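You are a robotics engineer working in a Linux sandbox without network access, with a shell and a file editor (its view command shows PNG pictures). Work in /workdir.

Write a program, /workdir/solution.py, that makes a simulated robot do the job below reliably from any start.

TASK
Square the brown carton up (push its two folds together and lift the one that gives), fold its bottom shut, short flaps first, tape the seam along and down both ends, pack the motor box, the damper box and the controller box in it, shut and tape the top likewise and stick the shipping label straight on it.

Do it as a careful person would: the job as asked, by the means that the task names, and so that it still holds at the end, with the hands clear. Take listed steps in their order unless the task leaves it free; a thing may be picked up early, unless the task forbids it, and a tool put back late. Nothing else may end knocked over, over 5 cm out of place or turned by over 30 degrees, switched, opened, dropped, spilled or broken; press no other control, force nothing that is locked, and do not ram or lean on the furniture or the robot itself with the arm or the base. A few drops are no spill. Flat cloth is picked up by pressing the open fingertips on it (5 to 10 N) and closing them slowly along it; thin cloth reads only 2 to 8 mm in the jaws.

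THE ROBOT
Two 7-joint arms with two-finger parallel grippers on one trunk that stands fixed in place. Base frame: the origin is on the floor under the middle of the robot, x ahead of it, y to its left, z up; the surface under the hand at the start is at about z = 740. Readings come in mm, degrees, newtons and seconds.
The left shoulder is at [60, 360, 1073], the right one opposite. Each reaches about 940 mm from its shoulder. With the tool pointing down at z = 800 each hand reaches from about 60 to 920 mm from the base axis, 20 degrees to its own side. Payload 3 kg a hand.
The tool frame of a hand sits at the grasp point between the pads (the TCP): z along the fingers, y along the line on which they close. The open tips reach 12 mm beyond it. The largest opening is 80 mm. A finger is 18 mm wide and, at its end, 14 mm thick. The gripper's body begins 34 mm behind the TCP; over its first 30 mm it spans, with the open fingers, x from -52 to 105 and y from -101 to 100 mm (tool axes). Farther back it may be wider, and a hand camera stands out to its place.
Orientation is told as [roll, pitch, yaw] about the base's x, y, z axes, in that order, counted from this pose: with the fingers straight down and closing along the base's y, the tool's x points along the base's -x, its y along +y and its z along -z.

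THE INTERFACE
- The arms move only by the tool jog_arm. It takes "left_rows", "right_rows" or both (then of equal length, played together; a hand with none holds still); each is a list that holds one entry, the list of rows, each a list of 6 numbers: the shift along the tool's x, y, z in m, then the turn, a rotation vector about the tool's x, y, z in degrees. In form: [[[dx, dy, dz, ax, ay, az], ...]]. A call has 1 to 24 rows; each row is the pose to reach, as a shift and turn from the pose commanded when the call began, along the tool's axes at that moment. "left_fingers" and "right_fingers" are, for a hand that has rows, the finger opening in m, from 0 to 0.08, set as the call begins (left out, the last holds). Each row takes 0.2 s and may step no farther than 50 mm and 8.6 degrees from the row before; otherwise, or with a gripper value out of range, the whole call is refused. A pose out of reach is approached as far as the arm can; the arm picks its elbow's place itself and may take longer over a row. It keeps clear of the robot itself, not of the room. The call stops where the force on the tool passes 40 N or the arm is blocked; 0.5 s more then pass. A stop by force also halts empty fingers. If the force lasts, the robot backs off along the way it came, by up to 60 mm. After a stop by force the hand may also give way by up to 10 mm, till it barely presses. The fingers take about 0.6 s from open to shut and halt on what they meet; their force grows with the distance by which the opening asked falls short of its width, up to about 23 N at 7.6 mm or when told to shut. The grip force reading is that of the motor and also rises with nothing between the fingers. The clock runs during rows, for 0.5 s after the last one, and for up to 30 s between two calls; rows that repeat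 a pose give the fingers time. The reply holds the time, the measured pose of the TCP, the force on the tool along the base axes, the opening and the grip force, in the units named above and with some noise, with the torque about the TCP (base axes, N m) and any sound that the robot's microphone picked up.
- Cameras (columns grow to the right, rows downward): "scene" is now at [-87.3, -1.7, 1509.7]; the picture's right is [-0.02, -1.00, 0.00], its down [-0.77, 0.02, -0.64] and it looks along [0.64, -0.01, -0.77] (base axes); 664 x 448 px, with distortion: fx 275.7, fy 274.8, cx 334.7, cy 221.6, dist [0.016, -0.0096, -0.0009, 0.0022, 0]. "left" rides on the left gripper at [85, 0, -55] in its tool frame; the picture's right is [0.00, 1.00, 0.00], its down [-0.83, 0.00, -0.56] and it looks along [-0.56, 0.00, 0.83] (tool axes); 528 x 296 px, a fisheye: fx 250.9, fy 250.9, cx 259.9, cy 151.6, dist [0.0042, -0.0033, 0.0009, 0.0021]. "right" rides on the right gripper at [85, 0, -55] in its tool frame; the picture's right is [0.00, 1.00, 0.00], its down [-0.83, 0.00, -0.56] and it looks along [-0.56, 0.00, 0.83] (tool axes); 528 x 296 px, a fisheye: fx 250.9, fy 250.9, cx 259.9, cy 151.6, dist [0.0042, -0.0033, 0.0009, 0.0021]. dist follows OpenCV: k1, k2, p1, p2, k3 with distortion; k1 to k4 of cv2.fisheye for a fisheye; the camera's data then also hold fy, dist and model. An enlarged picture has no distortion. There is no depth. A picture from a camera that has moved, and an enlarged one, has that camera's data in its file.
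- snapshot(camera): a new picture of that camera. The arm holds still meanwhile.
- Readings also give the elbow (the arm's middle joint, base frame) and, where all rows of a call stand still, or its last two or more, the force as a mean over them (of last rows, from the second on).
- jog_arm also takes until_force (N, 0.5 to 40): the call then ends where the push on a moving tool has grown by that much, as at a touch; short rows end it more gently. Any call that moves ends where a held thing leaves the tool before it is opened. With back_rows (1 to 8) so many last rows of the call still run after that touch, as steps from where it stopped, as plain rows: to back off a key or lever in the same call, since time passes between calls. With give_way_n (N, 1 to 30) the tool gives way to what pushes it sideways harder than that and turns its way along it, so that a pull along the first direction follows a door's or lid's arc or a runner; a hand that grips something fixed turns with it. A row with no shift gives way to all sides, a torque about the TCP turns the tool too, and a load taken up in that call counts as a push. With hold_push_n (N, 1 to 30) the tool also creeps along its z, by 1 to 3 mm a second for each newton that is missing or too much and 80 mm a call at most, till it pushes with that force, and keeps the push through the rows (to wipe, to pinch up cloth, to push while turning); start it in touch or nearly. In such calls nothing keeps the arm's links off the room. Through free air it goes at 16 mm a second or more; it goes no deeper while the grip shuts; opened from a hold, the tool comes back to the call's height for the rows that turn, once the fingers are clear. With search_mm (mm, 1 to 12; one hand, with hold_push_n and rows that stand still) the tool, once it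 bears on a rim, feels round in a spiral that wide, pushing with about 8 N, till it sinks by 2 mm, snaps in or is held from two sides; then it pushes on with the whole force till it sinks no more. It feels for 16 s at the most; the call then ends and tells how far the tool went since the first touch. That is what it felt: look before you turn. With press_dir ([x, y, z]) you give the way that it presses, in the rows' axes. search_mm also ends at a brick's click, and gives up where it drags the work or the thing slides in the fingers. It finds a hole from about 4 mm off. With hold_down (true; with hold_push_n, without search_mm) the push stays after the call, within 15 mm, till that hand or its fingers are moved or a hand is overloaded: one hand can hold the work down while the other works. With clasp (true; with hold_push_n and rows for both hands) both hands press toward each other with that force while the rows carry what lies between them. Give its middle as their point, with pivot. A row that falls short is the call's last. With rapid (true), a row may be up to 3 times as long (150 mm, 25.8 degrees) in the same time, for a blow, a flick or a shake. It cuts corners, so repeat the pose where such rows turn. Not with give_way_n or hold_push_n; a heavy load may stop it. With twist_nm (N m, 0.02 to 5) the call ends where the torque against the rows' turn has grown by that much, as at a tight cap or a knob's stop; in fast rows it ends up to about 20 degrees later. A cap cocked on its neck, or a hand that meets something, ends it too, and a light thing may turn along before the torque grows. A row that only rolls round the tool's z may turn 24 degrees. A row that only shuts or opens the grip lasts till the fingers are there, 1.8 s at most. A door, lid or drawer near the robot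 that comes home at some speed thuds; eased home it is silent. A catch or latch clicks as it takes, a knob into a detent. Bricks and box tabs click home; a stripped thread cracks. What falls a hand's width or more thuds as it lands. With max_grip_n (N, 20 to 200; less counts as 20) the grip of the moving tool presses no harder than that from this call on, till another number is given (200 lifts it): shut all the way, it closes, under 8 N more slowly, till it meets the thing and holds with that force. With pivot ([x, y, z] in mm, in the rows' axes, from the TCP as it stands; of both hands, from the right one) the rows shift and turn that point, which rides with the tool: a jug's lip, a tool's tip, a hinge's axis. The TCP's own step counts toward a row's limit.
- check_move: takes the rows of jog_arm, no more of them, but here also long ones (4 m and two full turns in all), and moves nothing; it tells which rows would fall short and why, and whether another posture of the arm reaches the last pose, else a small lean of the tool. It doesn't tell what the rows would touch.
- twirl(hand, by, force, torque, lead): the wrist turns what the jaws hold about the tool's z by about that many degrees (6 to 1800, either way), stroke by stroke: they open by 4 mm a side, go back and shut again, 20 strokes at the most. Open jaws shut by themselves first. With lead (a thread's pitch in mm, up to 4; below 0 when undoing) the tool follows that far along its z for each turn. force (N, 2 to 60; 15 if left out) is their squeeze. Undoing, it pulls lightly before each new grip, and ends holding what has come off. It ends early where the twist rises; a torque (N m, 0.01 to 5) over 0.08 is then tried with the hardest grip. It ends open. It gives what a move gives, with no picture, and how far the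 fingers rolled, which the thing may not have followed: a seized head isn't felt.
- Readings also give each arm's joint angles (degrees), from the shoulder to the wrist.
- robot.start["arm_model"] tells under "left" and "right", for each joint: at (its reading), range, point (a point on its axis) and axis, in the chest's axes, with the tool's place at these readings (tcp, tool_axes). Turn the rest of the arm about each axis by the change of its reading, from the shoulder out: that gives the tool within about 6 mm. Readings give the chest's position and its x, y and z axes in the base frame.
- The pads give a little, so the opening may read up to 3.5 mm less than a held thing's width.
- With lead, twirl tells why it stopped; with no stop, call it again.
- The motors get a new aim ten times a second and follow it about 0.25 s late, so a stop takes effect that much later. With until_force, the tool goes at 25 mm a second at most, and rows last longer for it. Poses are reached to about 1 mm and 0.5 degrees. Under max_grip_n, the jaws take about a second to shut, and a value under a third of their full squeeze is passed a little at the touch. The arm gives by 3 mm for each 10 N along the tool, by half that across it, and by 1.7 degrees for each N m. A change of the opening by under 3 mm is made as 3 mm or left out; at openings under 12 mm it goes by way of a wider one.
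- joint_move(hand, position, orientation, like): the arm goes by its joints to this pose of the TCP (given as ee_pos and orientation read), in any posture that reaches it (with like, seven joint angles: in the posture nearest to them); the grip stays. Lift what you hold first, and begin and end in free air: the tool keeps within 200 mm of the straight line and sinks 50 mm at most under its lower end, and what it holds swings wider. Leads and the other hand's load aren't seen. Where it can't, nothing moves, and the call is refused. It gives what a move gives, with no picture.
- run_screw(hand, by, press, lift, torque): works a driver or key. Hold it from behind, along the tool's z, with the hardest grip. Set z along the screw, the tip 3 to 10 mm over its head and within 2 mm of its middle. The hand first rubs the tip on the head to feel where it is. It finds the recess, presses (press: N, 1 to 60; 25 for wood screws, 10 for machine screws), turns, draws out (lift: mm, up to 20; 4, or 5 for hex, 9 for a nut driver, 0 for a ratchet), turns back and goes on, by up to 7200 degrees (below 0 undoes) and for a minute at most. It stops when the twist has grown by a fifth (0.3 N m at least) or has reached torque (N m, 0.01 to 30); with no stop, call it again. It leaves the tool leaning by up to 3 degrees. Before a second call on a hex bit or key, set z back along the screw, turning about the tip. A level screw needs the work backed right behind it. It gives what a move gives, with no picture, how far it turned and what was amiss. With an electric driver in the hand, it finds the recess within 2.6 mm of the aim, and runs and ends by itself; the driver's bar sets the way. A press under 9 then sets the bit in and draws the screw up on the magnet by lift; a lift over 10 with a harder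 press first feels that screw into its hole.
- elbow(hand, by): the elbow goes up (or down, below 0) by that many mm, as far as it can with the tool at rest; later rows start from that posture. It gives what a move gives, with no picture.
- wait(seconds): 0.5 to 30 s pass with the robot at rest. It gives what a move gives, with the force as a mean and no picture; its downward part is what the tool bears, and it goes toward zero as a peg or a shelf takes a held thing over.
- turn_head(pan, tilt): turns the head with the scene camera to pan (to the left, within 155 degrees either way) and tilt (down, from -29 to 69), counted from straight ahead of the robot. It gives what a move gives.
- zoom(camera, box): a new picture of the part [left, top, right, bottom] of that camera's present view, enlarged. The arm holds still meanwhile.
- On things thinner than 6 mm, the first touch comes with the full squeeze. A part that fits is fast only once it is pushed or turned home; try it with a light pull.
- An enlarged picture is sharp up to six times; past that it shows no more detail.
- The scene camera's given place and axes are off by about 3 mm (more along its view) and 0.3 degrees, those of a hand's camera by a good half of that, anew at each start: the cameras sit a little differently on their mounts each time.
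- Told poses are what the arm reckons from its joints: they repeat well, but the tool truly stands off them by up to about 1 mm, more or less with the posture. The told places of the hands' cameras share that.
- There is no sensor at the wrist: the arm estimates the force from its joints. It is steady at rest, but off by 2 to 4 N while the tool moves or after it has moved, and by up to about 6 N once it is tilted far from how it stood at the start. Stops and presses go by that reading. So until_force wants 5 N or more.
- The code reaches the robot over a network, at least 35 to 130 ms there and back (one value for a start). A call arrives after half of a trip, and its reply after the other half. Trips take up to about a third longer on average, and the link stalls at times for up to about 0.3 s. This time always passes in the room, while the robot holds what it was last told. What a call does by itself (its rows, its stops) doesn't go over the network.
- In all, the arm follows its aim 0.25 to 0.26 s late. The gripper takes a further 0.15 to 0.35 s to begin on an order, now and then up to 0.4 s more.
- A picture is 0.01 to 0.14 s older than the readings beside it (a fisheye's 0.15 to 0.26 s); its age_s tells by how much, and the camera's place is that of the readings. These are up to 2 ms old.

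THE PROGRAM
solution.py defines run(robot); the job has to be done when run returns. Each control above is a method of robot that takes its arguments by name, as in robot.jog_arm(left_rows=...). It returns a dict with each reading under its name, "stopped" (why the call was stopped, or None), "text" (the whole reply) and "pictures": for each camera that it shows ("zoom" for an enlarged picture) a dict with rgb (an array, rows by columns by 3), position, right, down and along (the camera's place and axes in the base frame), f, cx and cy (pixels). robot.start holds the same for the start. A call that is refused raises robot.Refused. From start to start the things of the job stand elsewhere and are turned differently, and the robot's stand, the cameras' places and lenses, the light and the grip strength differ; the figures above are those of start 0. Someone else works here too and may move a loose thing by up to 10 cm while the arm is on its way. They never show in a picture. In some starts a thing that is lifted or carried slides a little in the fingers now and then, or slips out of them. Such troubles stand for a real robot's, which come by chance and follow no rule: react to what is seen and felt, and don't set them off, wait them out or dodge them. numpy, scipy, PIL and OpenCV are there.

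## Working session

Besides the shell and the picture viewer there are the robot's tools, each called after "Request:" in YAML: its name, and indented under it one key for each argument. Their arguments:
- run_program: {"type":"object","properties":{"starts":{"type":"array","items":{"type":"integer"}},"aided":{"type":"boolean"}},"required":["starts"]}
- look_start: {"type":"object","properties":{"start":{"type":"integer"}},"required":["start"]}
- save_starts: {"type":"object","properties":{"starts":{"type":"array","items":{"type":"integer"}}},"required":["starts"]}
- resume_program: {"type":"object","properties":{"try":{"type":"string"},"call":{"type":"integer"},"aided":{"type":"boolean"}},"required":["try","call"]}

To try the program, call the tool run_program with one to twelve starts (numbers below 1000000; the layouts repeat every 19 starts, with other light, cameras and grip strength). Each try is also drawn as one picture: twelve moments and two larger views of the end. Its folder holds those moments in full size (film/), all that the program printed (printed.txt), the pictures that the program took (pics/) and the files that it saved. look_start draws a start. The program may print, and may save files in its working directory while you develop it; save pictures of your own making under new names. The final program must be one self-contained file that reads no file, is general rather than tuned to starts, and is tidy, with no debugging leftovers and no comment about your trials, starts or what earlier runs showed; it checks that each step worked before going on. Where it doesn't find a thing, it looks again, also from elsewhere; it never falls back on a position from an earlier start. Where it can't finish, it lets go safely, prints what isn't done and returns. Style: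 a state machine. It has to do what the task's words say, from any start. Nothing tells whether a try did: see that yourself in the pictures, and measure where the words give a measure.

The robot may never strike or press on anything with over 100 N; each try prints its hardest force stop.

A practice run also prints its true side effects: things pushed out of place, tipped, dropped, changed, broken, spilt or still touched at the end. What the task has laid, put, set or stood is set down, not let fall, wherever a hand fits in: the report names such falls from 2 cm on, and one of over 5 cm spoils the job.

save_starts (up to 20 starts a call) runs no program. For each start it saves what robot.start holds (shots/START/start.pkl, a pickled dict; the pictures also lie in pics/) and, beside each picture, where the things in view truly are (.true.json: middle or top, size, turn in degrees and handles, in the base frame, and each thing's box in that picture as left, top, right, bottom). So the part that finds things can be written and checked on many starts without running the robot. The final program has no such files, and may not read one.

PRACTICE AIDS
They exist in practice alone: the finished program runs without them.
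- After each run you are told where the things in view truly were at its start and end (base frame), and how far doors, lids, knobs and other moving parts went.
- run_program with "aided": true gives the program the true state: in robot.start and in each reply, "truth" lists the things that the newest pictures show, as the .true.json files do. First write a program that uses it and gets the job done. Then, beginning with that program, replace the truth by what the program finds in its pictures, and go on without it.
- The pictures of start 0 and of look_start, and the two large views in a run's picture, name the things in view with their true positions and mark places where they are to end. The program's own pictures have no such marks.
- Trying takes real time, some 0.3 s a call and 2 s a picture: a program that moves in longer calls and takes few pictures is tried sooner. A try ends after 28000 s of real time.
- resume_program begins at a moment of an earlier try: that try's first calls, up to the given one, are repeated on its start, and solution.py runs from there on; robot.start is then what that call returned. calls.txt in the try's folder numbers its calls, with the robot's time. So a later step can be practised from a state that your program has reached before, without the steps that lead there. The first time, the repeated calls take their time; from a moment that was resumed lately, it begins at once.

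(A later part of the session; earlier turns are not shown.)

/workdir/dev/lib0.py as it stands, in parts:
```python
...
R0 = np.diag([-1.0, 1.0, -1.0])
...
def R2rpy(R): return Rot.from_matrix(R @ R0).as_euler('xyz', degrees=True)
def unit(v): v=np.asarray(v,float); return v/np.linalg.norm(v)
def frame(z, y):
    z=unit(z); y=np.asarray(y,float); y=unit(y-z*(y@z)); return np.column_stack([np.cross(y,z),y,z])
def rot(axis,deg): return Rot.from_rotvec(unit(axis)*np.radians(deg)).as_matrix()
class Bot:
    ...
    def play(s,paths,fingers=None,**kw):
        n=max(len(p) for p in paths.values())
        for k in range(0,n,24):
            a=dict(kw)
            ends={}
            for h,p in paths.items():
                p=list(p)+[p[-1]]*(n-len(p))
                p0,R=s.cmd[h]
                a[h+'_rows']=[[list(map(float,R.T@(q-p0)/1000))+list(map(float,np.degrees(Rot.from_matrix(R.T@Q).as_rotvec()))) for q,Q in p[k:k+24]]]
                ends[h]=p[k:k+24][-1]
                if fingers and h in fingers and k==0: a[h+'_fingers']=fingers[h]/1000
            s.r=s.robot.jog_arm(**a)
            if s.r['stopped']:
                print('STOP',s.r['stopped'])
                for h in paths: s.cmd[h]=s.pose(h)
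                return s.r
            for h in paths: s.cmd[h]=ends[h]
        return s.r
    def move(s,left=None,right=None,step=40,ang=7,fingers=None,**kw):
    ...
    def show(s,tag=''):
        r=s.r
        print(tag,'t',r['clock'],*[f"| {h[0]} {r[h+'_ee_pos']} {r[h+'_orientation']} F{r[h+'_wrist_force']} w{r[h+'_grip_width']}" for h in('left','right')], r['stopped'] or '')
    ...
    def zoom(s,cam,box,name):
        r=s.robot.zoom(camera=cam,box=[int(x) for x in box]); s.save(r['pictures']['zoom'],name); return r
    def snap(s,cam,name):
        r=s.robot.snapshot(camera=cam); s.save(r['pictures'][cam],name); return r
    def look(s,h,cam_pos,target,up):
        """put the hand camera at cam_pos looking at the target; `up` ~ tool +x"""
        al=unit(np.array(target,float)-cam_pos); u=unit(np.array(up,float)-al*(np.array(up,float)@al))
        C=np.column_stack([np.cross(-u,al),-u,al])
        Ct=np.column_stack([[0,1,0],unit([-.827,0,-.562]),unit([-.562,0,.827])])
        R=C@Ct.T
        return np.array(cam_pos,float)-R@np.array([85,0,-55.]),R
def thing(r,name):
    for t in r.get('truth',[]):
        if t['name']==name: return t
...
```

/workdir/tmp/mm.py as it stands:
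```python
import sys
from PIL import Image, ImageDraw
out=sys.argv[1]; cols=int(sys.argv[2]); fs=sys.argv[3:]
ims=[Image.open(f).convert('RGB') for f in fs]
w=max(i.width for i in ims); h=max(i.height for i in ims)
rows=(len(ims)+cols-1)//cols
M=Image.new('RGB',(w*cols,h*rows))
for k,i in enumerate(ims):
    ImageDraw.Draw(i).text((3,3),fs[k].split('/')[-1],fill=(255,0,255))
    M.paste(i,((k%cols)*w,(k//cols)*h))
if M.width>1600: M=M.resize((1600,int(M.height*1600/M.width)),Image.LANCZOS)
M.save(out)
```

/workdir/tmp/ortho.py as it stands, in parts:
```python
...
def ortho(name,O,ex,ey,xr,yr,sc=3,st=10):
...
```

Request:
run_program:
  starts: [1]
  aided: true

```text
start 1: the program ran to its end; ended at 15 s after 12 calls; force stops 0; side effects: none; picture: runs/010_start1/film.png
truly, at the start (base frame, mm): brown carton middle [431.0, -106.0, 742.0], turned -86.0 degrees; motor box middle [466.0, 61.0, 765.0], turned -87.0 degrees; brown carton inside top [387.0, -109.0, 818.0], turned -86.0 degrees; damper box middle [433.0, 173.0, 757.0], turned -52.0 degrees; controller box middle [552.0, 187.0, 755.0], turned 121.0 degrees; shipping label middle [674.0, 153.0, 815.0], turned -73.0 degrees; carton leaflet middle [793.0, -153.0, 873.0], turned -96.0 degrees; brown carton back top flap middle [529.0, -250.0, 751.0], turned to 0.0 degrees (shut 90.0, open 0.0); label feeder middle [699.0, 161.0, 777.0], turned -73.0 degrees; landing cloth middle [495.0, 389.0, 760.0], its own corners [[521.0, 489.0, 741.0], [556.0, 409.0, 756.0], [526.0, 338.0, 782.0], [378.0, 425.0, 741.0]], 23% lying open; brown carton front top flap middle [520.0, -101.0, 742.0], turned to 0.0 degrees (shut 90.0, open 0.0); brown carton left top flap middle [514.0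, -66.0, 748.0], turned to 0.0 degrees (shut 90.0, open 0.0); brown carton back wall middle [440.0, -256.0, 751.0], turned to 178.0 degrees (shut 90.0, open 0.0); red tape gun middle [592.0, -467.0, 769.0], turned 3.0 degrees; brown carton left wall middle [429.0, -71.0, 748.0], turned to 2.0 degrees (shut 90.0, open 0.0); brown carton left bottom flap middle [344.0, -76.0, 748.0], turned to 0.0 degrees (shut 90.0, open 0.0)
truly, at the end (base frame, mm): brown carton middle [431.0, -106.0, 742.0], turned -86.0 degrees; motor box middle [466.0, 61.0, 765.0], turned -87.0 degrees; brown carton inside top [387.0, -109.0, 818.0], turned -86.0 degrees; damper box middle [433.0, 173.0, 757.0], turned -52.0 degrees; controller box middle [552.0, 187.0, 755.0], turned 121.0 degrees; shipping label middle [674.0, 153.0, 815.0], turned -73.0 degrees; red tape gun middle [592.0, -467.0, 769.0], turned 3.0 degrees; brown carton right top flap middle [527.0, -286.0, 744.0], turned to -0.0 degrees (shut 90.0, open 0.0); brown carton right wall middle [443.0, -291.0, 744.0], turned to 2.0 degrees (shut 90.0, open 0.0); spinner cap middle [675.0, -755.0, 751.0], turned -90.0 degrees; label feeder middle [699.0, 161.0, 777.0], turned -73.0 degrees; brown carton back top flap middle [529.0, -250.0, 751.0], turned to 0.0 degrees (shut 90.0, open 0.0); landing cloth middle [495.0, 389.0, 760.0], its own corners [[521.0, 489.0, 741.0], [556.0, 409.0, 756.0], [526.0, 338.0, 782.0], [378.0, 425.0, 741.0]], 23% lying open; brown carton back wall middle [440.0, -256.0, 751.0], turned to 178.0 degrees (shut 90.0, open 0.0); brown carton right bottom flap middle [358.0, -296.0, 744.0], turned to -0.0 degrees (shut 90.0, open 0.0); spare tape roll middle [845.0, -555.0, 764.0], turned -90.0 degrees
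truly, parts that move: brown carton back top flap turns from 90 (shut) to 0 (open) degrees: 0 at the start, 0 to 0 on the way, 0 at the end; brown carton front top flap turns from 90 (shut) to 0 (open) degrees: 0 at the start, 0 to 0 on the way, 0 at the end; brown carton left top flap turns from 90 (shut) to 0 (open) degrees: 0 at the start, 0 to 0 on the way, 0 at the end; brown carton back wall turns from 90 (shut) to 0 (open) degrees: 178 at the start, 178 to 178 on the way, 178 at the end; brown carton left wall turns from 90 (shut) to 0 (open) degrees: 2 at the start, 2 to 2 on the way, 2 at the end; brown carton left bottom flap turns from 90 (shut) to 0 (open) degrees: 0 at the start, 0 to 0 on the way, 0 at the end; brown carton right top flap turns from 90 (shut) to 0 (open) degrees: -0 at the start, -0 to -0 on the way, -0 at the end; brown carton right wall turns from 90 (shut) to 0 (open) degrees: 2 at the start, 2 to 2 on the way, 2 at the end
{'name': 'red tape gun', 'centre': [592.0, -467.0, 769.0], 'size': [307.0, 125.0, 58.0], 'yaw': 3.0, 'tilt': 0, 'foot_top_z': [740.0, 798.0], 'handles': [[500.0, -490.0, 769.0]]}
 t 2.4 | l [495.0, 191.5, 1007.9] [0.0, 0.0, 0.0] F[0.6, -0.3, 0.3] w80.0 | r [749.3, -425.1, 905.9] [0.0, 29.6, 2.5] F[2.2, 0.7, -2.4] w80.0 
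 t 4.5 | l [494.7, 191.3, 1007.9] [0.0, 0.0, -0.1] F[0.6, 0.3, 2.1] w80.0 | r [640.0, -430.2, 948.1] [0.0, 29.6, 2.5] F[2.1, 0.0, -0.9] w80.0 
 t 6.0 | l [495.1, 191.5, 1007.8] [0.0, 0.1, 0.0] F[0.3, 0.0, 1.6] w80.0 | r [533.6, -449.5, 909.0] [0.0, 29.6, 2.5] F[3.0, -0.3, -1.9] w80.0 
 t 8.0 | l [494.8, 191.7, 1008.1] [0.0, 0.0, 0.0] F[-0.5, -0.3, 1.3] w80.0 | r [725.7, -347.8, 889.5] [-38.7, 15.3, -13.0] F[-1.6, 0.2, 0.5] w80.0 
 t 11.6 | l [495.3, 191.0, 1007.9] [0.0, 0.0, 0.0] F[-1.3, 1.8, 1.4] w80.0 | r [731.5, -503.6, 889.3] [38.7, 15.1, 18.0] F[1.9, 0.0, -3.7] w80.0 
 t 14.5 | l [495.5, 191.4, 1008.0] [0.0, 0.0, 0.0] F[-0.5, 0.6, 0.9] w80.0 | r [539.5, -530.6, 886.4] [38.7, 23.4, 23.4] F[2.9, 0.9, -2.5] w80.0
```

```bash
cd /workdir; R=$(ls -d runs/* | tail -1); cat $R/printed.txt | cut -c1-250; python3 - <<EOF
import sys; sys.path.insert(0,'tmp')
from ortho import *
a=np.radians(3); gx=[np.cos(a),np.sin(a),0]; gy=[-np.sin(a),np.cos(a),0]
cv2.imwrite('tmp/o0.png',ortho('$R/gz0',[592,-467,793],gx,gy,(95,175),(-45,35),sc=7,st=5))
cv2.imwrite('tmp/o1.png',ortho('$R/gz1',[592,-467,793],gx,gy,(-50,130),(-80,80),sc=3))
cv2.imwrite('tmp/o2.png',ortho('$R/gz2',[592,-467,780],gx,gy,(-170,10),(-90,70),sc=3))
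EOF
python3 tmp/mm.py tmp/a.png 3 tmp/o0.png tmp/o1.png tmp/o2.png $R/gz3.png $R/gz4.png $R/gz5.png
```

```text
{'name': 'red tape gun', 'centre': [592.0, -467.0, 769.0], 'size': [307.0, 125.0, 58.0], 'yaw': 3.0, 'tilt': 0, 'foot_top_z': [740.0, 798.0], 'handles': [[500.0, -490.0, 769.0]]}
 t 2.4 | l [495.0, 191.5, 1007.9] [0.0, 0.0, 0.0] F[0.6, -0.3, 0.3] w80.0 | r [749.3, -425.1, 905.9] [0.0, 29.6, 2.5] F[2.2, 0.7, -2.4] w80.0 
 t 4.5 | l [494.7, 191.3, 1007.9] [0.0, 0.0, -0.1] F[0.6, 0.3, 2.1] w80.0 | r [640.0, -430.2, 948.1] [0.0, 29.6, 2.5] F[2.1, 0.0, -0.9] w80.0 
 t 6.0 | l [495.1, 191.5, 1007.8] [0.0, 0.1, 0.0] F[0.3, 0.0, 1.6] w80.0 | r [533.6, -449.5, 909.0] [0.0, 29.6, 2.5] F[3.0, -0.3, -1.9] w80.0 
 t 8.0 | l [494.8, 191.7, 1008.1] [0.0, 0.0, 0.0] F[-0.5, -0.3, 1.3] w80.0 | r [725.7, -347.8, 889.5] [-38.7, 15.3, -13.0] F[-1.6, 0.2, 0.5] w80.0 
 t 11.6 | l [495.3, 191.0, 1007.9] [0.0, 0.0, 0.0] F[-1.3, 1.8, 1.4] w80.0 | r [731.5, -503.6, 889.3] [38.7, 15.1, 18.0] F[1.9, 0.0, -3.7] w80.0 
 t 14.5 | l [495.5, 191.4, 1008.0] [0.0, 0.0, 0.0] F[-0.5, 0.6, 0.9] w80.0 | r [539.5, -530.6, 886.4] [38.7, 23.4, 23.4] F[2.9, 0.9, -2.5] w80.0 
```

View /workdir/tmp/a.png

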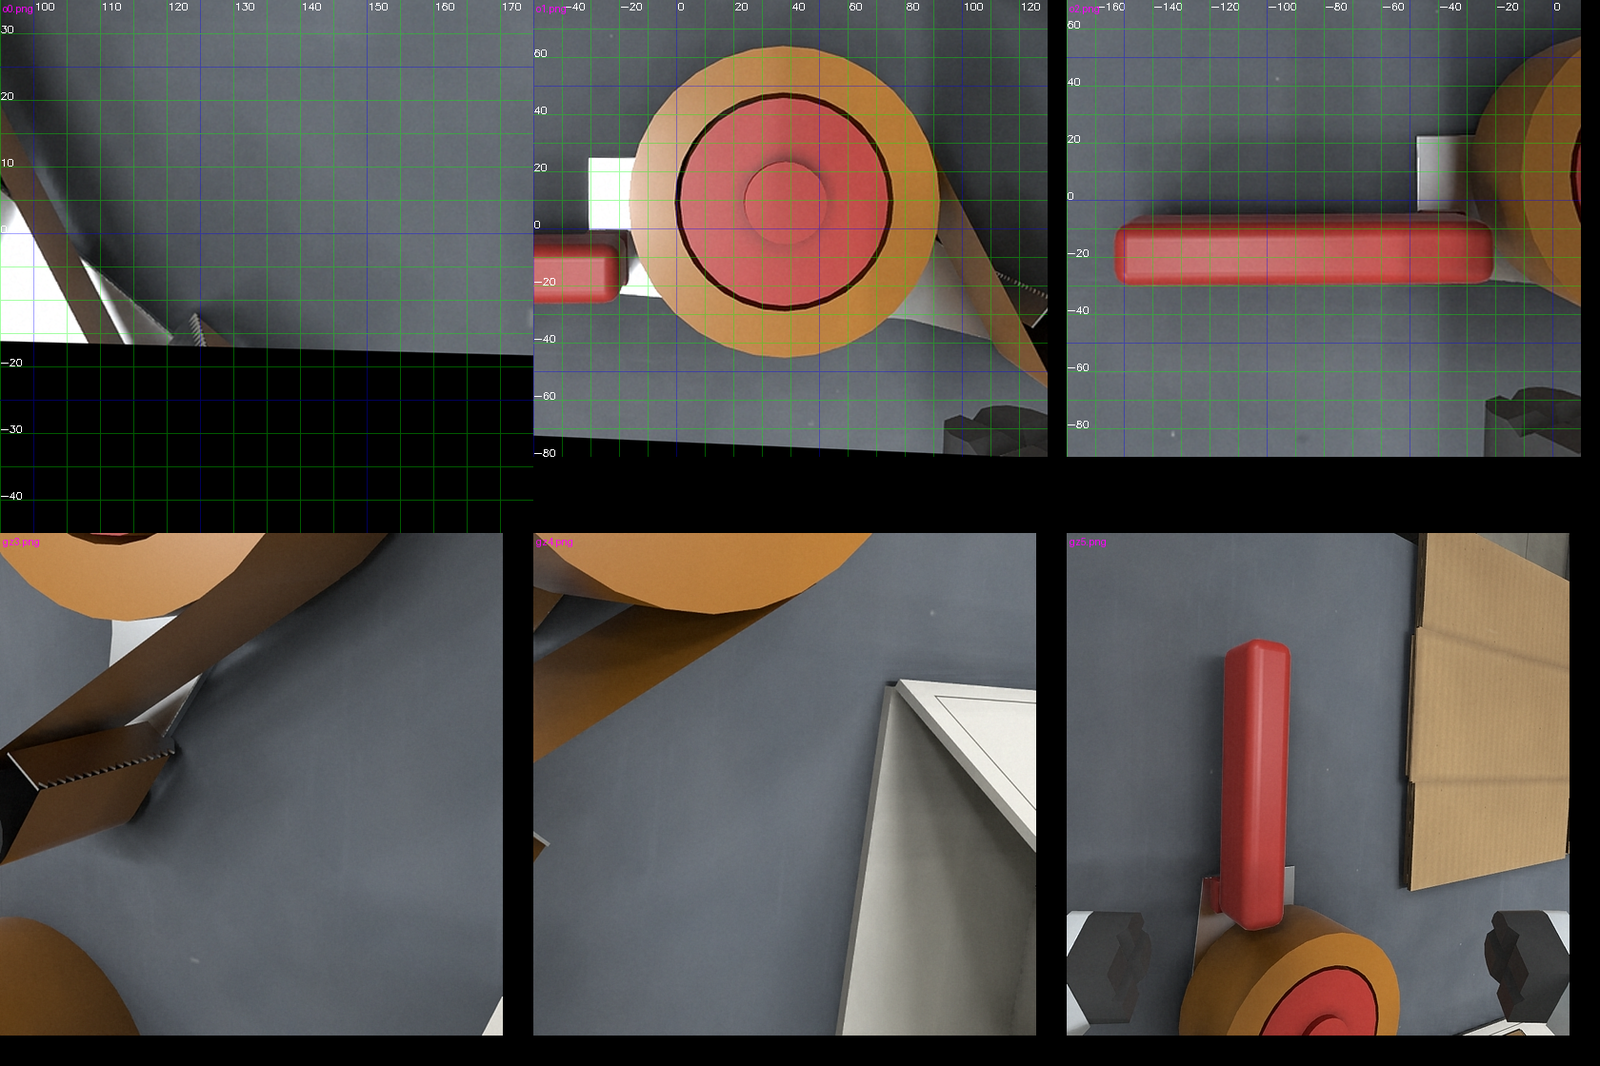

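```bash
cd /workdir; cat runs/010_start1/calls.txt; cat > dev/t.py <<'EOF'
def run(robot):
    b=Bot(robot)
    g=thing(robot.start,'red tape gun'); print(g)
    G=np.array(g['centre']); a=np.radians(g['yaw']); gx=np.array([np.cos(a),np.sin(a),0]); gy=np.cross(Z,gx)
    def P(x,y,z): return G+x*gx+y*gy+z*Z
    T=b.look('right',P(135,0,210),P(135,0,0),-gx); print(T[0],R2rpy(T[1]))
    p0,R=b.cmd['right']
    row=list(R.T@(T[0]-p0)/1000)+list(np.degrees(Rot.from_matrix(R.T@T[1]).as_rotvec()))
    print(robot.check_move(right_rows=[[row]]))
    r=b.move(right=T); print(r['text'])
    r=robot.wait(seconds=1); print(r['right_ee_pos'])
EOF
cat dev/lib0.py dev/t.py > solution.py
```

```text
1 2.4 s jog_arm
2 2.5 s zoom
3 4.5 s jog_arm
4 4.6 s zoom
5 6.0 s jog_arm
6 6.0 s zoom
7 8.0 s jog_arm
8 8.1 s zoom
9 11.6 s jog_arm
10 11.7 s zoom
11 14.5 s jog_arm
12 14.5 s zoom
```

Request:
run_program:
  starts: [1]
  aided: true

```text
start 1: the program ran to its end; ended at 5 s after 3 calls; force stops 0; side effects: none; picture: runs/011_start1/film.png
truly, at the start (base frame, mm): brown carton middle [431.0, -106.0, 742.0], turned -86.0 degrees; motor box middle [466.0, 61.0, 765.0], turned -87.0 degrees; brown carton inside top [387.0, -109.0, 818.0], turned -86.0 degrees; damper box middle [433.0, 173.0, 757.0], turned -52.0 degrees; controller box middle [552.0, 187.0, 755.0], turned 121.0 degrees; shipping label middle [674.0, 153.0, 815.0], turned -73.0 degrees; carton leaflet middle [793.0, -153.0, 873.0], turned -96.0 degrees; brown carton back top flap middle [529.0, -250.0, 751.0], turned to 0.0 degrees (shut 90.0, open 0.0); label feeder middle [699.0, 161.0, 777.0], turned -73.0 degrees; landing cloth middle [495.0, 389.0, 760.0], its own corners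 [[521.0, 489.0, 741.0], [556.0, 409.0, 756.0], [526.0, 338.0, 782.0], [378.0, 425.0, 741.0]], 23% lying open; brown carton front top flap middle [520.0, -101.0, 742.0], turned to 0.0 degrees (shut 90.0, open 0.0); brown carton left top flap middle [514.0, -66.0, 748.0], turned to 0.0 degrees (shut 90.0, open 0.0); brown carton back wall middle [440.0, -256.0, 751.0], turned to 178.0 degrees (shut 90.0, open 0.0); red tape gun middle [592.0, -467.0, 769.0], turned 3.0 degrees; brown carton left wall middle [429.0, -71.0, 748.0], turned to 2.0 degrees (shut 90.0, open 0.0); brown carton left bottom flap middle [344.0, -76.0, 748.0], turned to 0.0 degrees (shut 90.0, open 0.0)
truly, at the end (base frame, mm): brown carton middle [431.0, -106.0, 742.0], turned -86.0 degrees; motor box middle [466.0, 61.0, 765.0], turned -87.0 degrees; brown carton inside top [387.0, -109.0, 818.0], turned -86.0 degrees; damper box middle [433.0, 173.0, 757.0], turned -52.0 degrees; controller box middle [552.0, 187.0, 755.0], turned 121.0 degrees; shipping label middle [674.0, 153.0, 815.0], turned -73.0 degrees; red tape gun middle [592.0, -467.0, 769.0], turned 3.0 degrees; spare tape roll middle [845.0, -555.0, 764.0], turned -90.0 degrees; spare tape roll middle [935.0, -455.0, 764.0], turned -90.0 degrees; carton leaflet middle [794.0, -153.0, 873.0], turned -96.0 degrees; brown carton right top flap middle [527.0, -286.0, 744.0], turned to -0.0 degrees (shut 90.0, open 0.0); label feeder middle [699.0, 161.0, 777.0], turned -73.0 degrees; landing cloth middle [495.0, 389.0, 760.0], its own corners [[521.0, 489.0, 741.0], [556.0, 409.0, 756.0], [526.0, 338.0, 782.0], [378.0, 425.0, 741.0]], 23% lying open; brown carton back top flap middle [529.0, -250.0, 751.0], turned to 0.0 degrees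 (shut 90.0, open 0.0); brown carton left top flap middle [514.0, -66.0, 748.0], turned to 0.0 degrees (shut 90.0, open 0.0); brown carton right wall middle [443.0, -291.0, 744.0], turned to 2.0 degrees (shut 90.0, open 0.0)
truly, parts that move: brown carton back top flap turns from 90 (shut) to 0 (open) degrees: 0 at the start, 0 to 0 on the way, 0 at the end; brown carton front top flap turns from 90 (shut) to 0 (open) degrees: 0 at the start, 0 to 0 on the way, 0 at the end; brown carton left top flap turns from 90 (shut) to 0 (open) degrees: 0 at the start, 0 to 0 on the way, 0 at the end; brown carton back wall turns from 90 (shut) to 0 (open) degrees: 178 at the start, 178 to 178 on the way, 178 at the end; brown carton left wall turns from 90 (shut) to 0 (open) degrees: 2 at the start, 2 to 2 on the way, 2 at the end; brown carton left bottom flap turns from 90 (shut) to 0 (open) degrees: 0 at the start, 0 to 0 on the way, 0 at the end; brown carton right top flap turns from 90 (shut) to 0 (open) degrees: -0 at the start, -0 to -0 on the way, -0 at the end; brown carton right wall turns from 90 (shut) to 0 (open) degrees: 2 at the start, 2 to 2 on the way, 2 at the end
.0, 815.0]}, {'name': 'landing cloth', 'centre': [495.0, 389.0, 760.0], 'corners': [[381.0, 451.0, 753.0], [431.0, 314.0, 758.0], [543.0, 323.0, 760.0], [579.0, 479.0, 753.0]], 'top_z': 797.0, 'own_corners': [[521.0, 489.0, 741.0], [556.0, 409.0, 756.0], [526.0, 338.0, 782.0], [378.0, 425.0, 741.0]], 'lies_open': 0.23}, {'name': 'brown carton front top flap', 'centre': [520.0, -101.0, 742.0], 'handles': [[550.0, -99.0, 742.0]], 'moves': 'turns', 'axis': [0.06, -1.0, 0.0], 'pivot': [482.0, -103.0, 742.0], 'now': 0.0, 'shut_open': [90.0, 0.0]}, {'name': 'brown carton left top flap', 'centre': [514.0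, -66.0, 748.0], 'handles': [[544.0, -64.0, 748.0]], 'moves': 'turns', 'axis': [-0.06, 1.0, -0.03], 'pivot': [476.0, -68.0, 748.0], 'now': 0.0, 'shut_open': [90.0, 0.0]}, {'name': 'brown carton back wall', 'centre': [440.0, -256.0, 751.0], 'moves': 'turns', 'axis': [-1.0, -0.06, 0.0], 'pivot': [447.0, -366.0, 749.0], 'now': 178.0, 'shut_open': [90.0, 0.0]}, {'name': 'red tape gun', 'centre': [592.0, -467.0, 769.0], 'size': [307.0, 125.0, 58.0], 'yaw': 3.0, 'tilt': 0, 'foot_top_z': [740.0, 798.0], 'handles': [[500.0, -490.0, 769.0]]}, {'name': 'brown carton left wall', 'centre': [429.0, -71.0, 748.0], 'moves': 'turns', 'axis': [-1.0, -0.06, 0.0], 'pivot': [434.0, -146.0, 749.0], 'now': 2.0, 'shut_open': [90.0, 0.0]}, {'name': 'brown carton left bottom flap', 'centre': [344.0, -76.0, 748.0], 'handles': [[316.0, -102.0, 749.0]], 'moves': 'turns', 'axis': [0.06, -1.0, 0.03], 'pivot': [382.0, -74.0, 748.0], 'now': 0.0, 'shut_open': [90.0, 0.0]}], 'pictures': {}}
clock: 3.2
left_ee_pos: [495.0, 191.6, 1007.8]
left_orientation: [0.0, 0.0, 0.0]
left_wrist_force: [0.9, 0.1, 0.6]
left_moment: [-0.04, 0.06, -0.06]
left_grip_width: 80.0
left_grasp_force: 0.0
left_joint angles: [15.0, -9.2, 6.1, 139.1, 1.3, 50.1, 20.2]
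left_elbow: [87.0, 343.8, 1398.0]
right_ee_pos: [749.1, -424.5, 905.9]
right_orientation: [-0.1, 29.7, 2.4]
right_wrist_force: [2.1, -0.5, -2.2]
right_moment: [0.01, 0.25, 0.03]
right_grip_width: 80.0
right_grasp_force: 0.1
right_joint angles: [-3.6, 71.5, -2.0, 25.7, -1.9, 112.3, -7.4]
right_elbow: [385.0, -384.0, 1095.1]
right hand out of reach, approached as far as the arm can: row 8 (row 8: the arm is stretched; short by 6.0 mm and 1.0 degrees)
right joints allow a turn about the tool's z of: [130.0, -200.0]
chest position: [-0.1, 0.2, 1072.9]
chest axes: [[1.0, 0.0, 0.0], [0.0, 1.0, 0.0], [0.0, 0.0, 1.0]]
head pan, tilt: [-5.0, 51.8]
[749.1, -424.6, 905.9]
```

```bash
cd /workdir; R=$(ls -d runs/* | tail -1); cat $R/printed.txt | cut -c1-600
```

```text
{'name': 'red tape gun', 'centre': [592.0, -467.0, 769.0], 'size': [307.0, 125.0, 58.0], 'yaw': 3.0, 'tilt': 0, 'foot_top_z': [740.0, 798.0], 'handles': [[500.0, -490.0, 769.0]]}
[ 766.15047625 -457.87316028  885.73441376] [ 0.         34.19864361  3.        ]
{'stopped': None, 'text': 'right hand would fall short: row 1 (row 1: the arm is stretched; short by 42.0 mm and 4.0 degrees; no clear posture reaches the last pose from here; it does with the tool turned by [2.0, -30.0, 0.0] degrees about the base axes)', 'right hand would fall short': 'row 1 (row 1: the arm is stretched; short by 42.0 mm and 4.0 degrees; no clear posture reaches the last pose from here; it does with the tool turned by [2.0, -30.0, 0.0] degrees about the base axes)', 'truth': [{'name': 'brown carton', 'centre': [431.0, -106.0, 742.0], 'size': [220.0, 101.0, 4.0], 'yaw': -86.0
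clock: 3.2
left_ee_pos: [495.0, 191.6, 1007.8]
left_orientation: [0.0, 0.0, 0.0]
left_wrist_force: [0.9, 0.1, 0.6]
left_moment: [-0.04, 0.06, -0.06]
left_grip_width: 80.0
left_grasp_force: 0.0
left_joint angles: [15.0, -9.2, 6.1, 139.1, 1.3, 50.1, 20.2]
left_elbow: [87.0, 343.8, 1398.0]
right_ee_pos: [749.1, -424.5, 905.9]
right_orientation: [-0.1, 29.7, 2.4]
right_wrist_force: [2.1, -0.5, -2.2]
right_moment: [0.01, 0.25, 0.03]
right_grip_width: 80.0
right_grasp_force: 0.1
right_joint angles: [-3.6, 71.5, -2.0, 25.7, -1.9, 112.3, -7.4]
right_elbow: [385.0, -384.0, 1095.1]
right hand out of reach, approached as far as the arm can: row 8 (row 8: the arm is stretched; short by 6.0 mm and 1.0 degrees)
right joints allow a turn about the tool's z of: [130.0, -200.0]
chest position: [-0.1, 0.2, 1072.9]
chest axes: [[1.0, 0.0, 0.0], [0.0, 1.0, 0.0], [0.0, 0.0, 1.0]]
head pan, tilt: [-5.0, 51.8]
[749.1, -424.6, 905.9]
```

```bash
cd /workdir; python3 - <<'EOF'
s=open('dev/lib0.py').read()
s=s.replace("""            if s.r['stopped']:
""","""            short=[l for l in s.r['text'].split('\\n') if 'reach' in l or 'short' in l]
            if short: print('SHORT',short)
            extra=[l for l in s.r['text'].split('\\n') if not l.startswith(('clock','left_','right_','chest','head','left joints','right joints')) and l not in short]
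            if extra and not s.r['stopped']: print('NOTE',extra)
            if s.r['stopped'] or short:
""")
open('dev/lib0.py','w').write(s)
EOF
cat > dev/kin.py <<'EOF'
class Arm:
    def __init__(s, m, chest):
        s.q0=np.array(m['at']); s.lim=np.array(m['range']); s.pt=np.array(m['point'])+chest
        s.ax=np.array([unit(a) for a in m['axis']]); s.tcp=np.array(m['tcp'])+chest
        U,_,V=np.linalg.svd(np.array(m['tool_axes']).T); s.R=U@V
    def fk(s,q):
        R=np.eye(3); t=np.zeros(3); pts=[];axs=[]
        Rs=Rot.from_rotvec(s.ax*np.radians(q-s.q0)[:,None]).as_matrix()
        for i in range(7):
            pts.append(R@s.pt[i]+t); axs.append(R@s.ax[i])
            t=R@(s.pt[i]-Rs[i]@s.pt[i])+t; R=R@Rs[i]
        return R@s.tcp+t, R@s.R, np.array(pts), np.array(axs)
    def ik(s,p,R,q,iters=60,rest=None):
        q=np.array(q,float)
        for it in range(iters):
            P,Q,pts,axs=s.fk(q)
            e=np.r_[(p-P)/300,Rot.from_matrix(R@Q.T).as_rotvec()]
            if np.linalg.norm(e)<1e-3 and it>3: break
            J=np.vstack([np.cross(axs,P-pts).T/300,axs.T])
            Ji=J.T@np.linalg.inv(J@J.T+1e-3*np.eye(6))
            x=(q-s.lim.mean(1))/(s.lim[:,1]-s.lim[:,0])*2
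            g=-0.1*x**5
            if rest is not None: g=g-0.03*np.radians(q-rest)
            d=Ji@e+(np.eye(7)-Ji@J)@g
            d*=min(1,0.3/np.abs(d).max())
            q=np.clip(q+np.degrees(d),s.lim[:,0]+2,s.lim[:,1]-2)
        P,Q,_,_=s.fk(q)
        return q, np.linalg.norm(p-P), np.degrees(Rot.from_matrix(R@Q.T).magnitude())
EOF
cat > dev/t.py <<'EOF'
def run(robot):
    b=Bot(robot)
    g=thing(robot.start,'red tape gun'); print(g)
    G=np.array(g['centre']); a=np.radians(g['yaw']); gx=np.array([np.cos(a),np.sin(a),0]); gy=np.cross(Z,gx)
    def P(x,y,z): return G+x*gx+y*gy+z*Z
    for i,(c,t,box) in enumerate([(P(135,-40,190),P(135,-40,0),(210,100,310,200)),(P(30,0,260),P(30,0,0),(160,50,360,250)),(P(-80,-15,230),P(-80,-15,0),(140,30,380,270)),
             (P(100,90,170),P(135,-40,0),(210,100,310,200)),(P(100,-170,170),P(135,-40,0),(210,100,310,200)),(P(-80,-170,190),P(-80,-15,0),(140,30,380,270))]):
        b.move(right=b.look('right',c,t,-gx)); b.show()
        b.zoom('right',box,f'gz{i}')
    R=frame(-Z,-gy)   # camera toward the roller
    print(R[:,0]@gx)
    b.move(right=(P(-60,-18,150),frame(-Z,gy)))
    b.move(right=(P(-60,-18,150),frame(-Z,gx)))
    b.move(right=(P(-60,-18,150),R),fingers={'right':60}); b.show(); print(b.r['text'])
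EOF
cat dev/lib0.py dev/t.py > solution.py
```

```text
(no output)
```

Request:
run_program:
  starts: [17]
  aided: true

```text
start 17: the program ran to its end; ended at 26 s after 15 calls; force stops 0; side effects: none; picture: runs/012_start17/film.png
truly, at the start (base frame, mm): brown carton middle [465.0, -240.0, 742.0], turned -90.0 degrees; motor box middle [637.0, -131.0, 765.0], turned -54.0 degrees; brown carton inside top [420.0, -240.0, 818.0], turned -90.0 degrees; damper box middle [384.0, 66.0, 757.0], turned -169.0 degrees; controller box middle [460.0, -72.0, 755.0], turned 76.0 degrees; shipping label middle [590.0, 5.0, 815.0], turned -90.0 degrees; label feeder middle [616.0, 5.0, 777.0], turned -90.0 degrees; brown carton back wall middle [465.0, -390.0, 751.0], turned to 178.0 degrees (shut 90.0, open 0.0); brown carton back top flap middle [554.0, -390.0, 751.0], turned to 0.0 degrees (shut 90.0, open 0.0); brown carton back bottom flap middle [376.0, -390.0, 751.0], turned to 0.0 degrees (shut 90.0, open 0.0); landing cloth middle [445.0, 239.0, 760.0], its own corners [[471.0, 339.0, 741.0], [506.0, 260.0, 756.0], [476.0, 188.0, 782.0], [328.0, 276.0, 741.0]], 23% lying open; red tape gun middle [499.0, -628.0, 769.0], turned 5.0 degrees; brown carton front top flap middle [554.0, -240.0, 742.0], turned to 0.0 degrees (shut 90.0, open 0.0); brown carton left wall middle [465.0, -205.0, 748.0], turned to 2.0 degrees (shut 90.0, open 0.0); brown carton left top flap middle [550.0, -205.0, 748.0], turned to 0.0 degrees (shut 90.0, open 0.0); brown carton front bottom flap middle [376.0, -240.0, 742.0], turned to 0.0 degrees (shut 90.0, open 0.0)
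truly, at the end (base frame, mm): brown carton middle [465.0, -240.0, 742.0], turned -90.0 degrees; motor box middle [637.0, -131.0, 765.0], turned -54.0 degrees; brown carton inside top [420.0, -240.0, 818.0], turned -90.0 degrees; damper box middle [384.0, 66.0, 757.0], turned -169.0 degrees; controller box middle [460.0, -72.0, 755.0], turned 76.0 degrees; shipping label middle [590.0, 5.0, 815.0], turned -90.0 degrees; red tape gun middle [499.0, -628.0, 769.0], turned 5.0 degrees; label feeder middle [616.0, 5.0, 777.0], turned -90.0 degrees; brown carton right wall middle [465.0, -425.0, 744.0], turned to 2.0 degrees (shut 90.0, open 0.0); brown carton right bottom flap middle [380.0, -425.0, 744.0], turned to -0.0 degrees (shut 90.0, open 0.0); brown carton right top flap middle [550.0, -425.0, 744.0], turned to -0.0 degrees (shut 90.0, open 0.0); brown carton back wall middle [465.0, -390.0, 751.0], turned to 178.0 degrees (shut 90.0, open 0.0); brown carton back bottom flap middle [376.0, -390.0, 751.0], turned to 0.0 degrees (shut 90.0, open 0.0); landing cloth middle [445.0, 239.0, 760.0], its own corners [[471.0, 339.0, 741.0], [506.0, 260.0, 756.0], [476.0, 188.0, 782.0], [328.0, 276.0, 741.0]], 23% lying open; brown carton back top flap middle [554.0, -390.0, 751.0], turned to 0.0 degrees (shut 90.0, open 0.0); spinner cap middle [625.0, -905.0, 751.0], turned -90.0 degrees
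truly, parts that move: brown carton back wall turns from 90 (shut) to 0 (open) degrees: 178 at the start, 178 to 178 on the way, 178 at the end; brown carton back top flap turns from 90 (shut) to 0 (open) degrees: 0 at the start, 0 to 0 on the way, 0 at the end; brown carton back bottom flap turns from 90 (shut) to 0 (open) degrees: 0 at the start, 0 to 0 on the way, 0 at the end; brown carton front top flap turns from 90 (shut) to 0 (open) degrees: 0 at the start, 0 to 0 on the way, 0 at the end; brown carton left wall turns from 90 (shut) to 0 (open) degrees: 2 at the start, 2 to 2 on the way, 2 at the end; brown carton left top flap turns from 90 (shut) to 0 (open) degrees: 0 at the start, 0 to 0 on the way, 0 at the end; brown carton front bottom flap turns from 90 (shut) to 0 (open) degrees: 0 at the start, 0 to 0 on the way, 0 at the end; brown carton right top flap turns from 90 (shut) to 0 (open) degrees: -0 at the start, -0 to -0 on the way, -0 at the end
{'name': 'red tape gun', 'centre': [499.0, -628.0, 769.0], 'size': [307.0, 125.0, 58.0], 'yaw': 5.0, 'tilt': 0, 'foot_top_z': [740.0, 798.0], 'handles': [[407.0, -653.0, 769.0]]}
 t 3.2 | l [482.7, 49.8, 1020.2] [0.0, 0.0, 0.0] F[0.0, -2.0, -1.8] w80.0 | r [676.2, -652.0, 866.9] [0.1, 34.1, 5.1] F[0.1, -0.4, -0.3] w80.0 
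 t 5.5 | l [482.7, 49.9, 1020.2] [0.0, 0.0, 0.0] F[0.6, -0.9, -0.6] w80.0 | r [568.6, -621.8, 935.9] [0.1, 34.2, 5.1] F[1.1, -0.9, 0.1] w80.0 
 t 6.8 | l [482.7, 49.6, 1020.0] [0.0, 0.0, 0.0] F[-0.2, -1.4, -1.5] w80.0 | r [460.4, -646.6, 904.7] [0.2, 34.1, 5.1] F[-0.1, -0.8, 0.4] w80.0 
 t 9.5 | l [482.7, 49.6, 1020.0] [0.0, 0.0, 0.0] F[-0.7, -2.5, 0.1] w80.0 | r [648.8, -577.6, 870.6] [-40.1, 19.7, -10.8] F[0.0, 1.2, -0.5] w80.0 
SHORT ['right hand out of reach, approached as far as the arm can: row 9 (row 9: the arm is stretched; short by 9.0 mm and 4.0 degrees)']
STOP None
 t 12.3 | l [482.6, 49.4, 1020.2] [0.0, 0.0, -0.1] F[0.2, 0.9, -1.6] w80.0 | r [658.0, -696.0, 871.2] [21.6, 23.2, 14.1] F[-0.2, 0.4, 0.9] w80.0 
 t 14.4 | l [482.7, 49.4, 1020.2] [0.0, 0.0, -0.1] F[0.4, 1.0, 1.0] w80.0 | r [468.4, -741.3, 885.7] [44.9, 25.9, 28.2] F[0.7, 0.9, 0.3] w80.0 
1.0
 t 25.5 | l [482.6, 49.6, 1020.2] [0.0, 0.0, 0.0] F[1.6, -1.3, -1.8] w80.0 | r [441.7, -650.0, 919.5] [-0.2, -0.2, -175.5] F[-0.4, 1.1, 1.7] w60.0 
clock: 25.5
left_ee_pos: [482.6, 49.6, 1020.2]
left_orientation: [0.0, 0.0, 0.0]
left_wrist_force: [1.6, -1.3, -1.8]
left_moment: [-0.02, 0.21, 0.01]
left_grip_width: 80.0
left_grasp_force: 0.0
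left_joint angles: [27.4, -0.7, 8.9, 127.2, 0.1, 53.4, 36.2]
left_elbow: [123.0, 312.9, 1390.0]
right_ee_pos: [441.7, -650.0, 919.5]
right_orientation: [-0.2, -0.2, -175.5]
right_wrist_force: [-0.4, 1.1, 1.7]
right_moment: [-0.01, 0.14, -0.16]
right_grip_width: 60.0
right_grasp_force: 0.1
right_joint angles: [49.2, 49.8, -88.2, 135.8, 60.3, 61.7, 97.3]
right_elbow: [280.8, -229.9, 1275.0]
right joints allow a turn about the tool's z of: [20.0, -340.0]
chest position: [-0.1, -0.0, 1073.1]
chest axes: [[1.0, 0.0, 0.0], [0.0, 1.0, 0.0], [0.0, 0.0, 1.0]]
head pan, tilt: [-8.3, 51.7]
```

```bash
cd /workdir; R=$(ls -d runs/* | tail -1); cat $R/printed.txt | cut -c1-250; python3 - <<EOF
import sys; sys.path.insert(0,'tmp')
from ortho import *
a=np.radians(5); gx=[np.cos(a),np.sin(a),0]; gy=[-np.sin(a),np.cos(a),0]
cv2.imwrite('tmp/o0.png',ortho('$R/gz0',[499,-628,793],gx,gy,(95,170),(-75,0),sc=7,st=5))
cv2.imwrite('tmp/o1.png',ortho('$R/gz1',[499,-628,793],gx,gy,(-40,135),(-80,80),sc=3))
cv2.imwrite('tmp/o2.png',ortho('$R/gz2',[499,-628,783],gx,gy,(-170,5),(-90,70),sc=3))
EOF
python3 tmp/mm.py tmp/a.png 3 tmp/o0.png tmp/o1.png tmp/o2.png $R/gz3.png $R/gz4.png $R/gz5.png
```

```text
{'name': 'red tape gun', 'centre': [499.0, -628.0, 769.0], 'size': [307.0, 125.0, 58.0], 'yaw': 5.0, 'tilt': 0, 'foot_top_z': [740.0, 798.0], 'handles': [[407.0, -653.0, 769.0]]}
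 t 3.2 | l [482.7, 49.8, 1020.2] [0.0, 0.0, 0.0] F[0.0, -2.0, -1.8] w80.0 | r [676.2, -652.0, 866.9] [0.1, 34.1, 5.1] F[0.1, -0.4, -0.3] w80.0 
 t 5.5 | l [482.7, 49.9, 1020.2] [0.0, 0.0, 0.0] F[0.6, -0.9, -0.6] w80.0 | r [568.6, -621.8, 935.9] [0.1, 34.2, 5.1] F[1.1, -0.9, 0.1] w80.0 
 t 6.8 | l [482.7, 49.6, 1020.0] [0.0, 0.0, 0.0] F[-0.2, -1.4, -1.5] w80.0 | r [460.4, -646.6, 904.7] [0.2, 34.1, 5.1] F[-0.1, -0.8, 0.4] w80.0 
 t 9.5 | l [482.7, 49.6, 1020.0] [0.0, 0.0, 0.0] F[-0.7, -2.5, 0.1] w80.0 | r [648.8, -577.6, 870.6] [-40.1, 19.7, -10.8] F[0.0, 1.2, -0.5] w80.0 
SHORT ['right hand out of reach, approached as far as the arm can: row 9 (row 9: the arm is stretched; short by 9.0 mm and 4.0 degrees)']
STOP None
 t 12.3 | l [482.6, 49.4, 1020.2] [0.0, 0.0, -0.1] F[0.2, 0.9, -1.6] w80.0 | r [658.0, -696.0, 871.2] [21.6, 23.2, 14.1] F[-0.2, 0.4, 0.9] w80.0 
 t 14.4 | l [482.7, 49.4, 1020.2] [0.0, 0.0, -0.1] F[0.4, 1.0, 1.0] w80.0 | r [468.4, -741.3, 885.7] [44.9, 25.9, 28.2] F[0.7, 0.9, 0.3] w80.0 
1.0
 t 25.5 | l [482.6, 49.6, 1020.2] [0.0, 0.0, 0.0] F[1.6, -1.3, -1.8] w80.0 | r [441.7, -650.0, 919.5] [-0.2, -0.2, -175.5] F[-0.4, 1.1, 1.7] w60.0 
clock: 25.5
left_ee_pos: [482.6, 49.6, 1020.2]
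left_orientation: [0.0, 0.0, 0.0]
left_wrist_force: [1.6, -1.3, -1.8]
left_moment: [-0.02, 0.21, 0.01]
left_grip_width: 80.0
left_grasp_force: 0.0
left_joint angles: [27.4, -0.7, 8.9, 127.2, 0.1, 53.4, 36.2]
left_elbow: [123.0, 312.9, 1390.0]
right_ee_pos: [441.7, -650.0, 919.5]
right_orientation: [-0.2, -0.2, -175.5]
right_wrist_force: [-0.4, 1.1, 1.7]
right_moment: [-0.01, 0.14, -0.16]
right_grip_width: 60.0
right_grasp_force: 0.1
right_joint angles: [49.2, 49.8, -88.2, 135.8, 60.3, 61.7, 97.3]
right_elbow: [280.8, -229.9, 1275.0]
right joints allow a turn about the tool's z of: [20.0, -340.0]
chest position: [-0.1, -0.0, 1073.1]
chest axes: [[1.0, 0.0, 0.0], [0.0, 1.0, 0.0], [0.0, 0.0, 1.0]]
head pan, tilt: [-8.3, 51.7]
```

View /workdir/tmp/a.png

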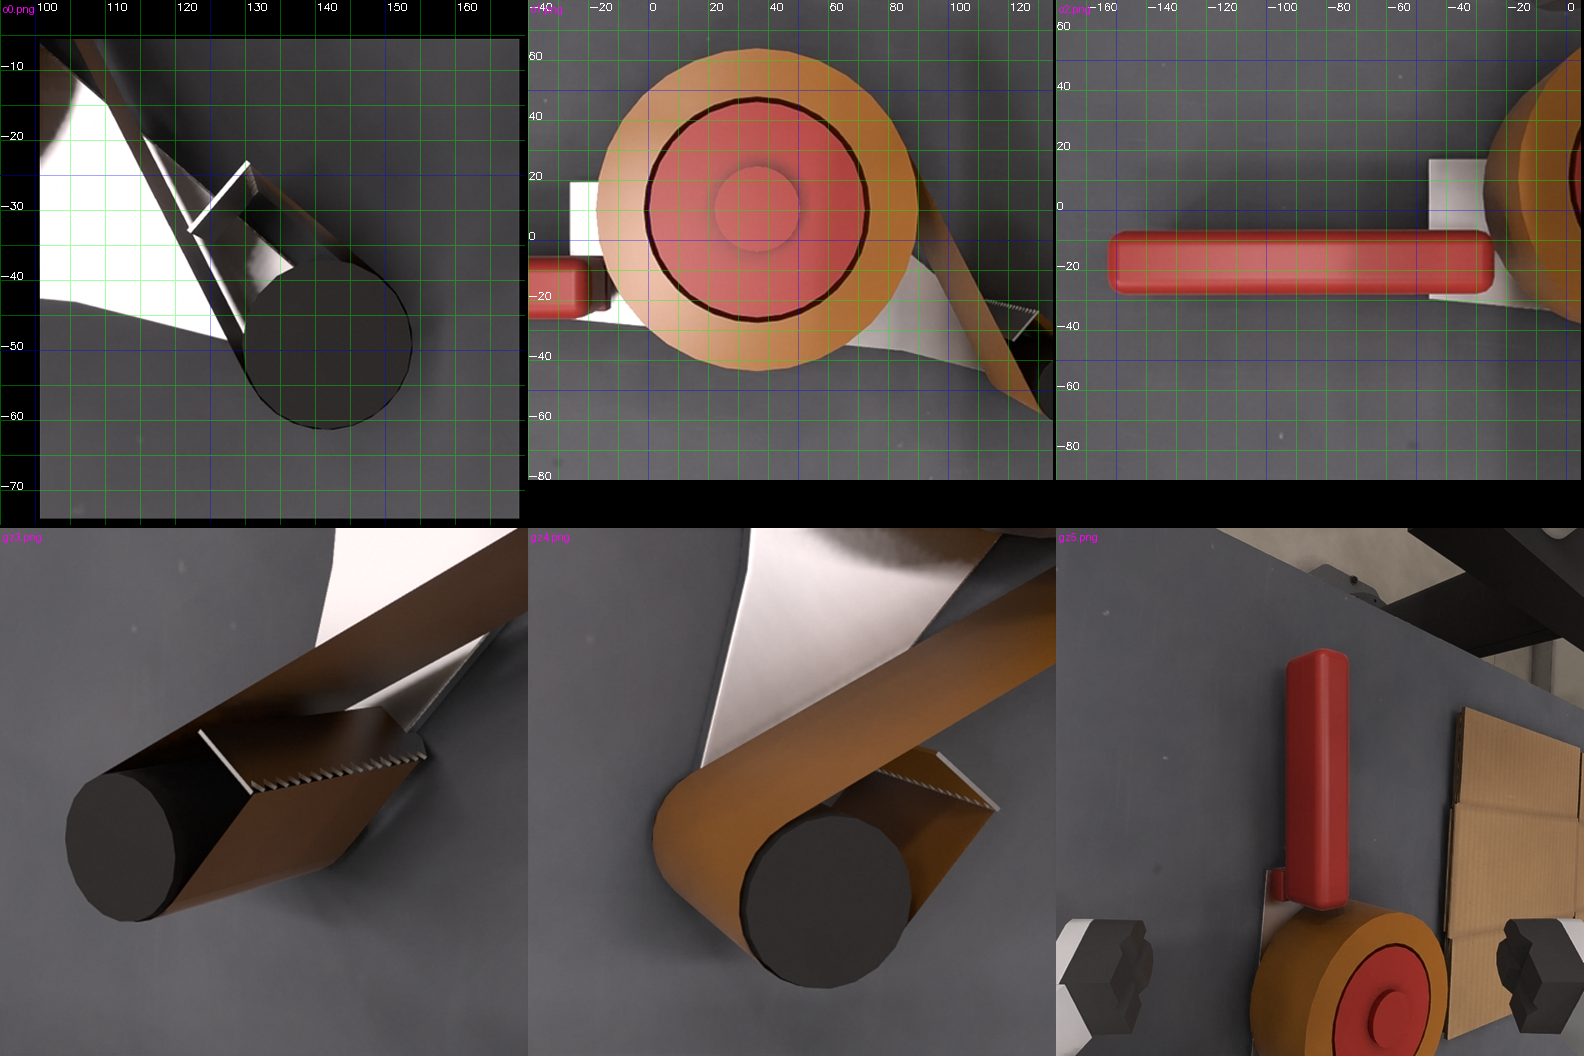

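```bash
cd /workdir; cat >> dev/lib0.py <<'EOF'
X=np.array([1.,0,0]); Y=np.array([0,1.,0])
def scene_zoom(b,P,half,name):
    c=b.robot.start['pictures']['scene']; d=np.array(P)-c['position']; z=d@c['along']
    x=c['f']*(d@c['right'])/z+c['cx']; y=c['f']*(d@c['down'])/z+c['cy']; h=c['f']*half/z
    return b.zoom('scene',(max(0,x-1.48*h),max(0,y-h),min(663,x+1.48*h),min(447,y+h)),name)
EOF
cat > dev/t.py <<'EOF'
def run(robot):
    b=Bot(robot)
    g=thing(robot.start,'red tape gun'); print(g)
    G=np.array(g['centre']); a=np.radians(g['yaw']); gx=np.array([np.cos(a),np.sin(a),0]); gy=np.cross(Z,gx)
    def P(x,y,z): return G+x*gx+y*gy+z*Z
    R=frame(-Z,gy)
    b.move(right=(P(-42,-18,150),R),fingers={'right':50}); b.show()
    b.move(right=(P(-42,-18,0),R),step=25); b.show()
    b.move(right=(P(-42,-18,0),R),fingers={'right':0}); b.r=robot.wait(seconds=0.5); b.show(); print(b.r['right_moment'],b.r['right_grasp_force'])
    b.snap('right','grip0')
    b.move(right=(P(-42,-18,60),R),step=15); b.r=robot.wait(seconds=0.5); b.show(); print(b.r['right_moment'])
    r=b.snap('right','grip1'); print(thing(r,'red tape gun'))
    b.move(right=(P(-42,-18,300),R),step=25)
    b.move(right=([450,-400,1050],rot(Z,-90)@R0))
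    ROLL=np.array([-(141.5+42),-50+18,0])
    def gp(pr,psi):
        x=Z*np.cos(np.radians(psi))-X*np.sin(np.radians(psi))
        Q=np.column_stack([x,np.cross(Y,x),Y]); return np.array(pr,float)-Q@ROLL,Q
    b.move(right=gp([590,-230,850],0),left=([520,-60,900],rot(Z,-90)@R0),fingers={'left':60}); b.show(); print(b.r['text'])
    r=b.snap('scene','up'); print(thing(r,'red tape gun'))
    b.move(left=([520,-60,770],None)); b.move(left=([520,-60,750],None),step=3,until_force=6); b.show()
    b.move(left=(b.cmd['left'][0]-4*Z,None)); b.show()
    b.move(right=gp([590,-230,775],0),step=20); b.show()
    b.move(right=gp([590,-230,750],0),step=3,until_force=6); b.show()
    z=b.cmd['right'][0][2]-gp([0,0,0],0)[0][2]; print('roller z',z)
    b.move(right=gp([590,-230,z-2],0),step=3); b.show(); print(b.r['right_moment'])
    scene_zoom(b,[560,-230,800],110,'t0')
    for x in (580,570,550,520,490):
        b.move(right=gp([x,-230,z-2],0),step=5); b.show(x); print(b.r['right_moment'])
    scene_zoom(b,[560,-230,800],110,'t1')
    b.move(right=gp([470,-230,z+30],0),step=5); b.show('lift'); print(b.r['right_moment'])
    scene_zoom(b,[560,-230,800],110,'t2')
EOF
cat dev/lib0.py dev/t.py > solution.py
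```

```text
(no output)
```

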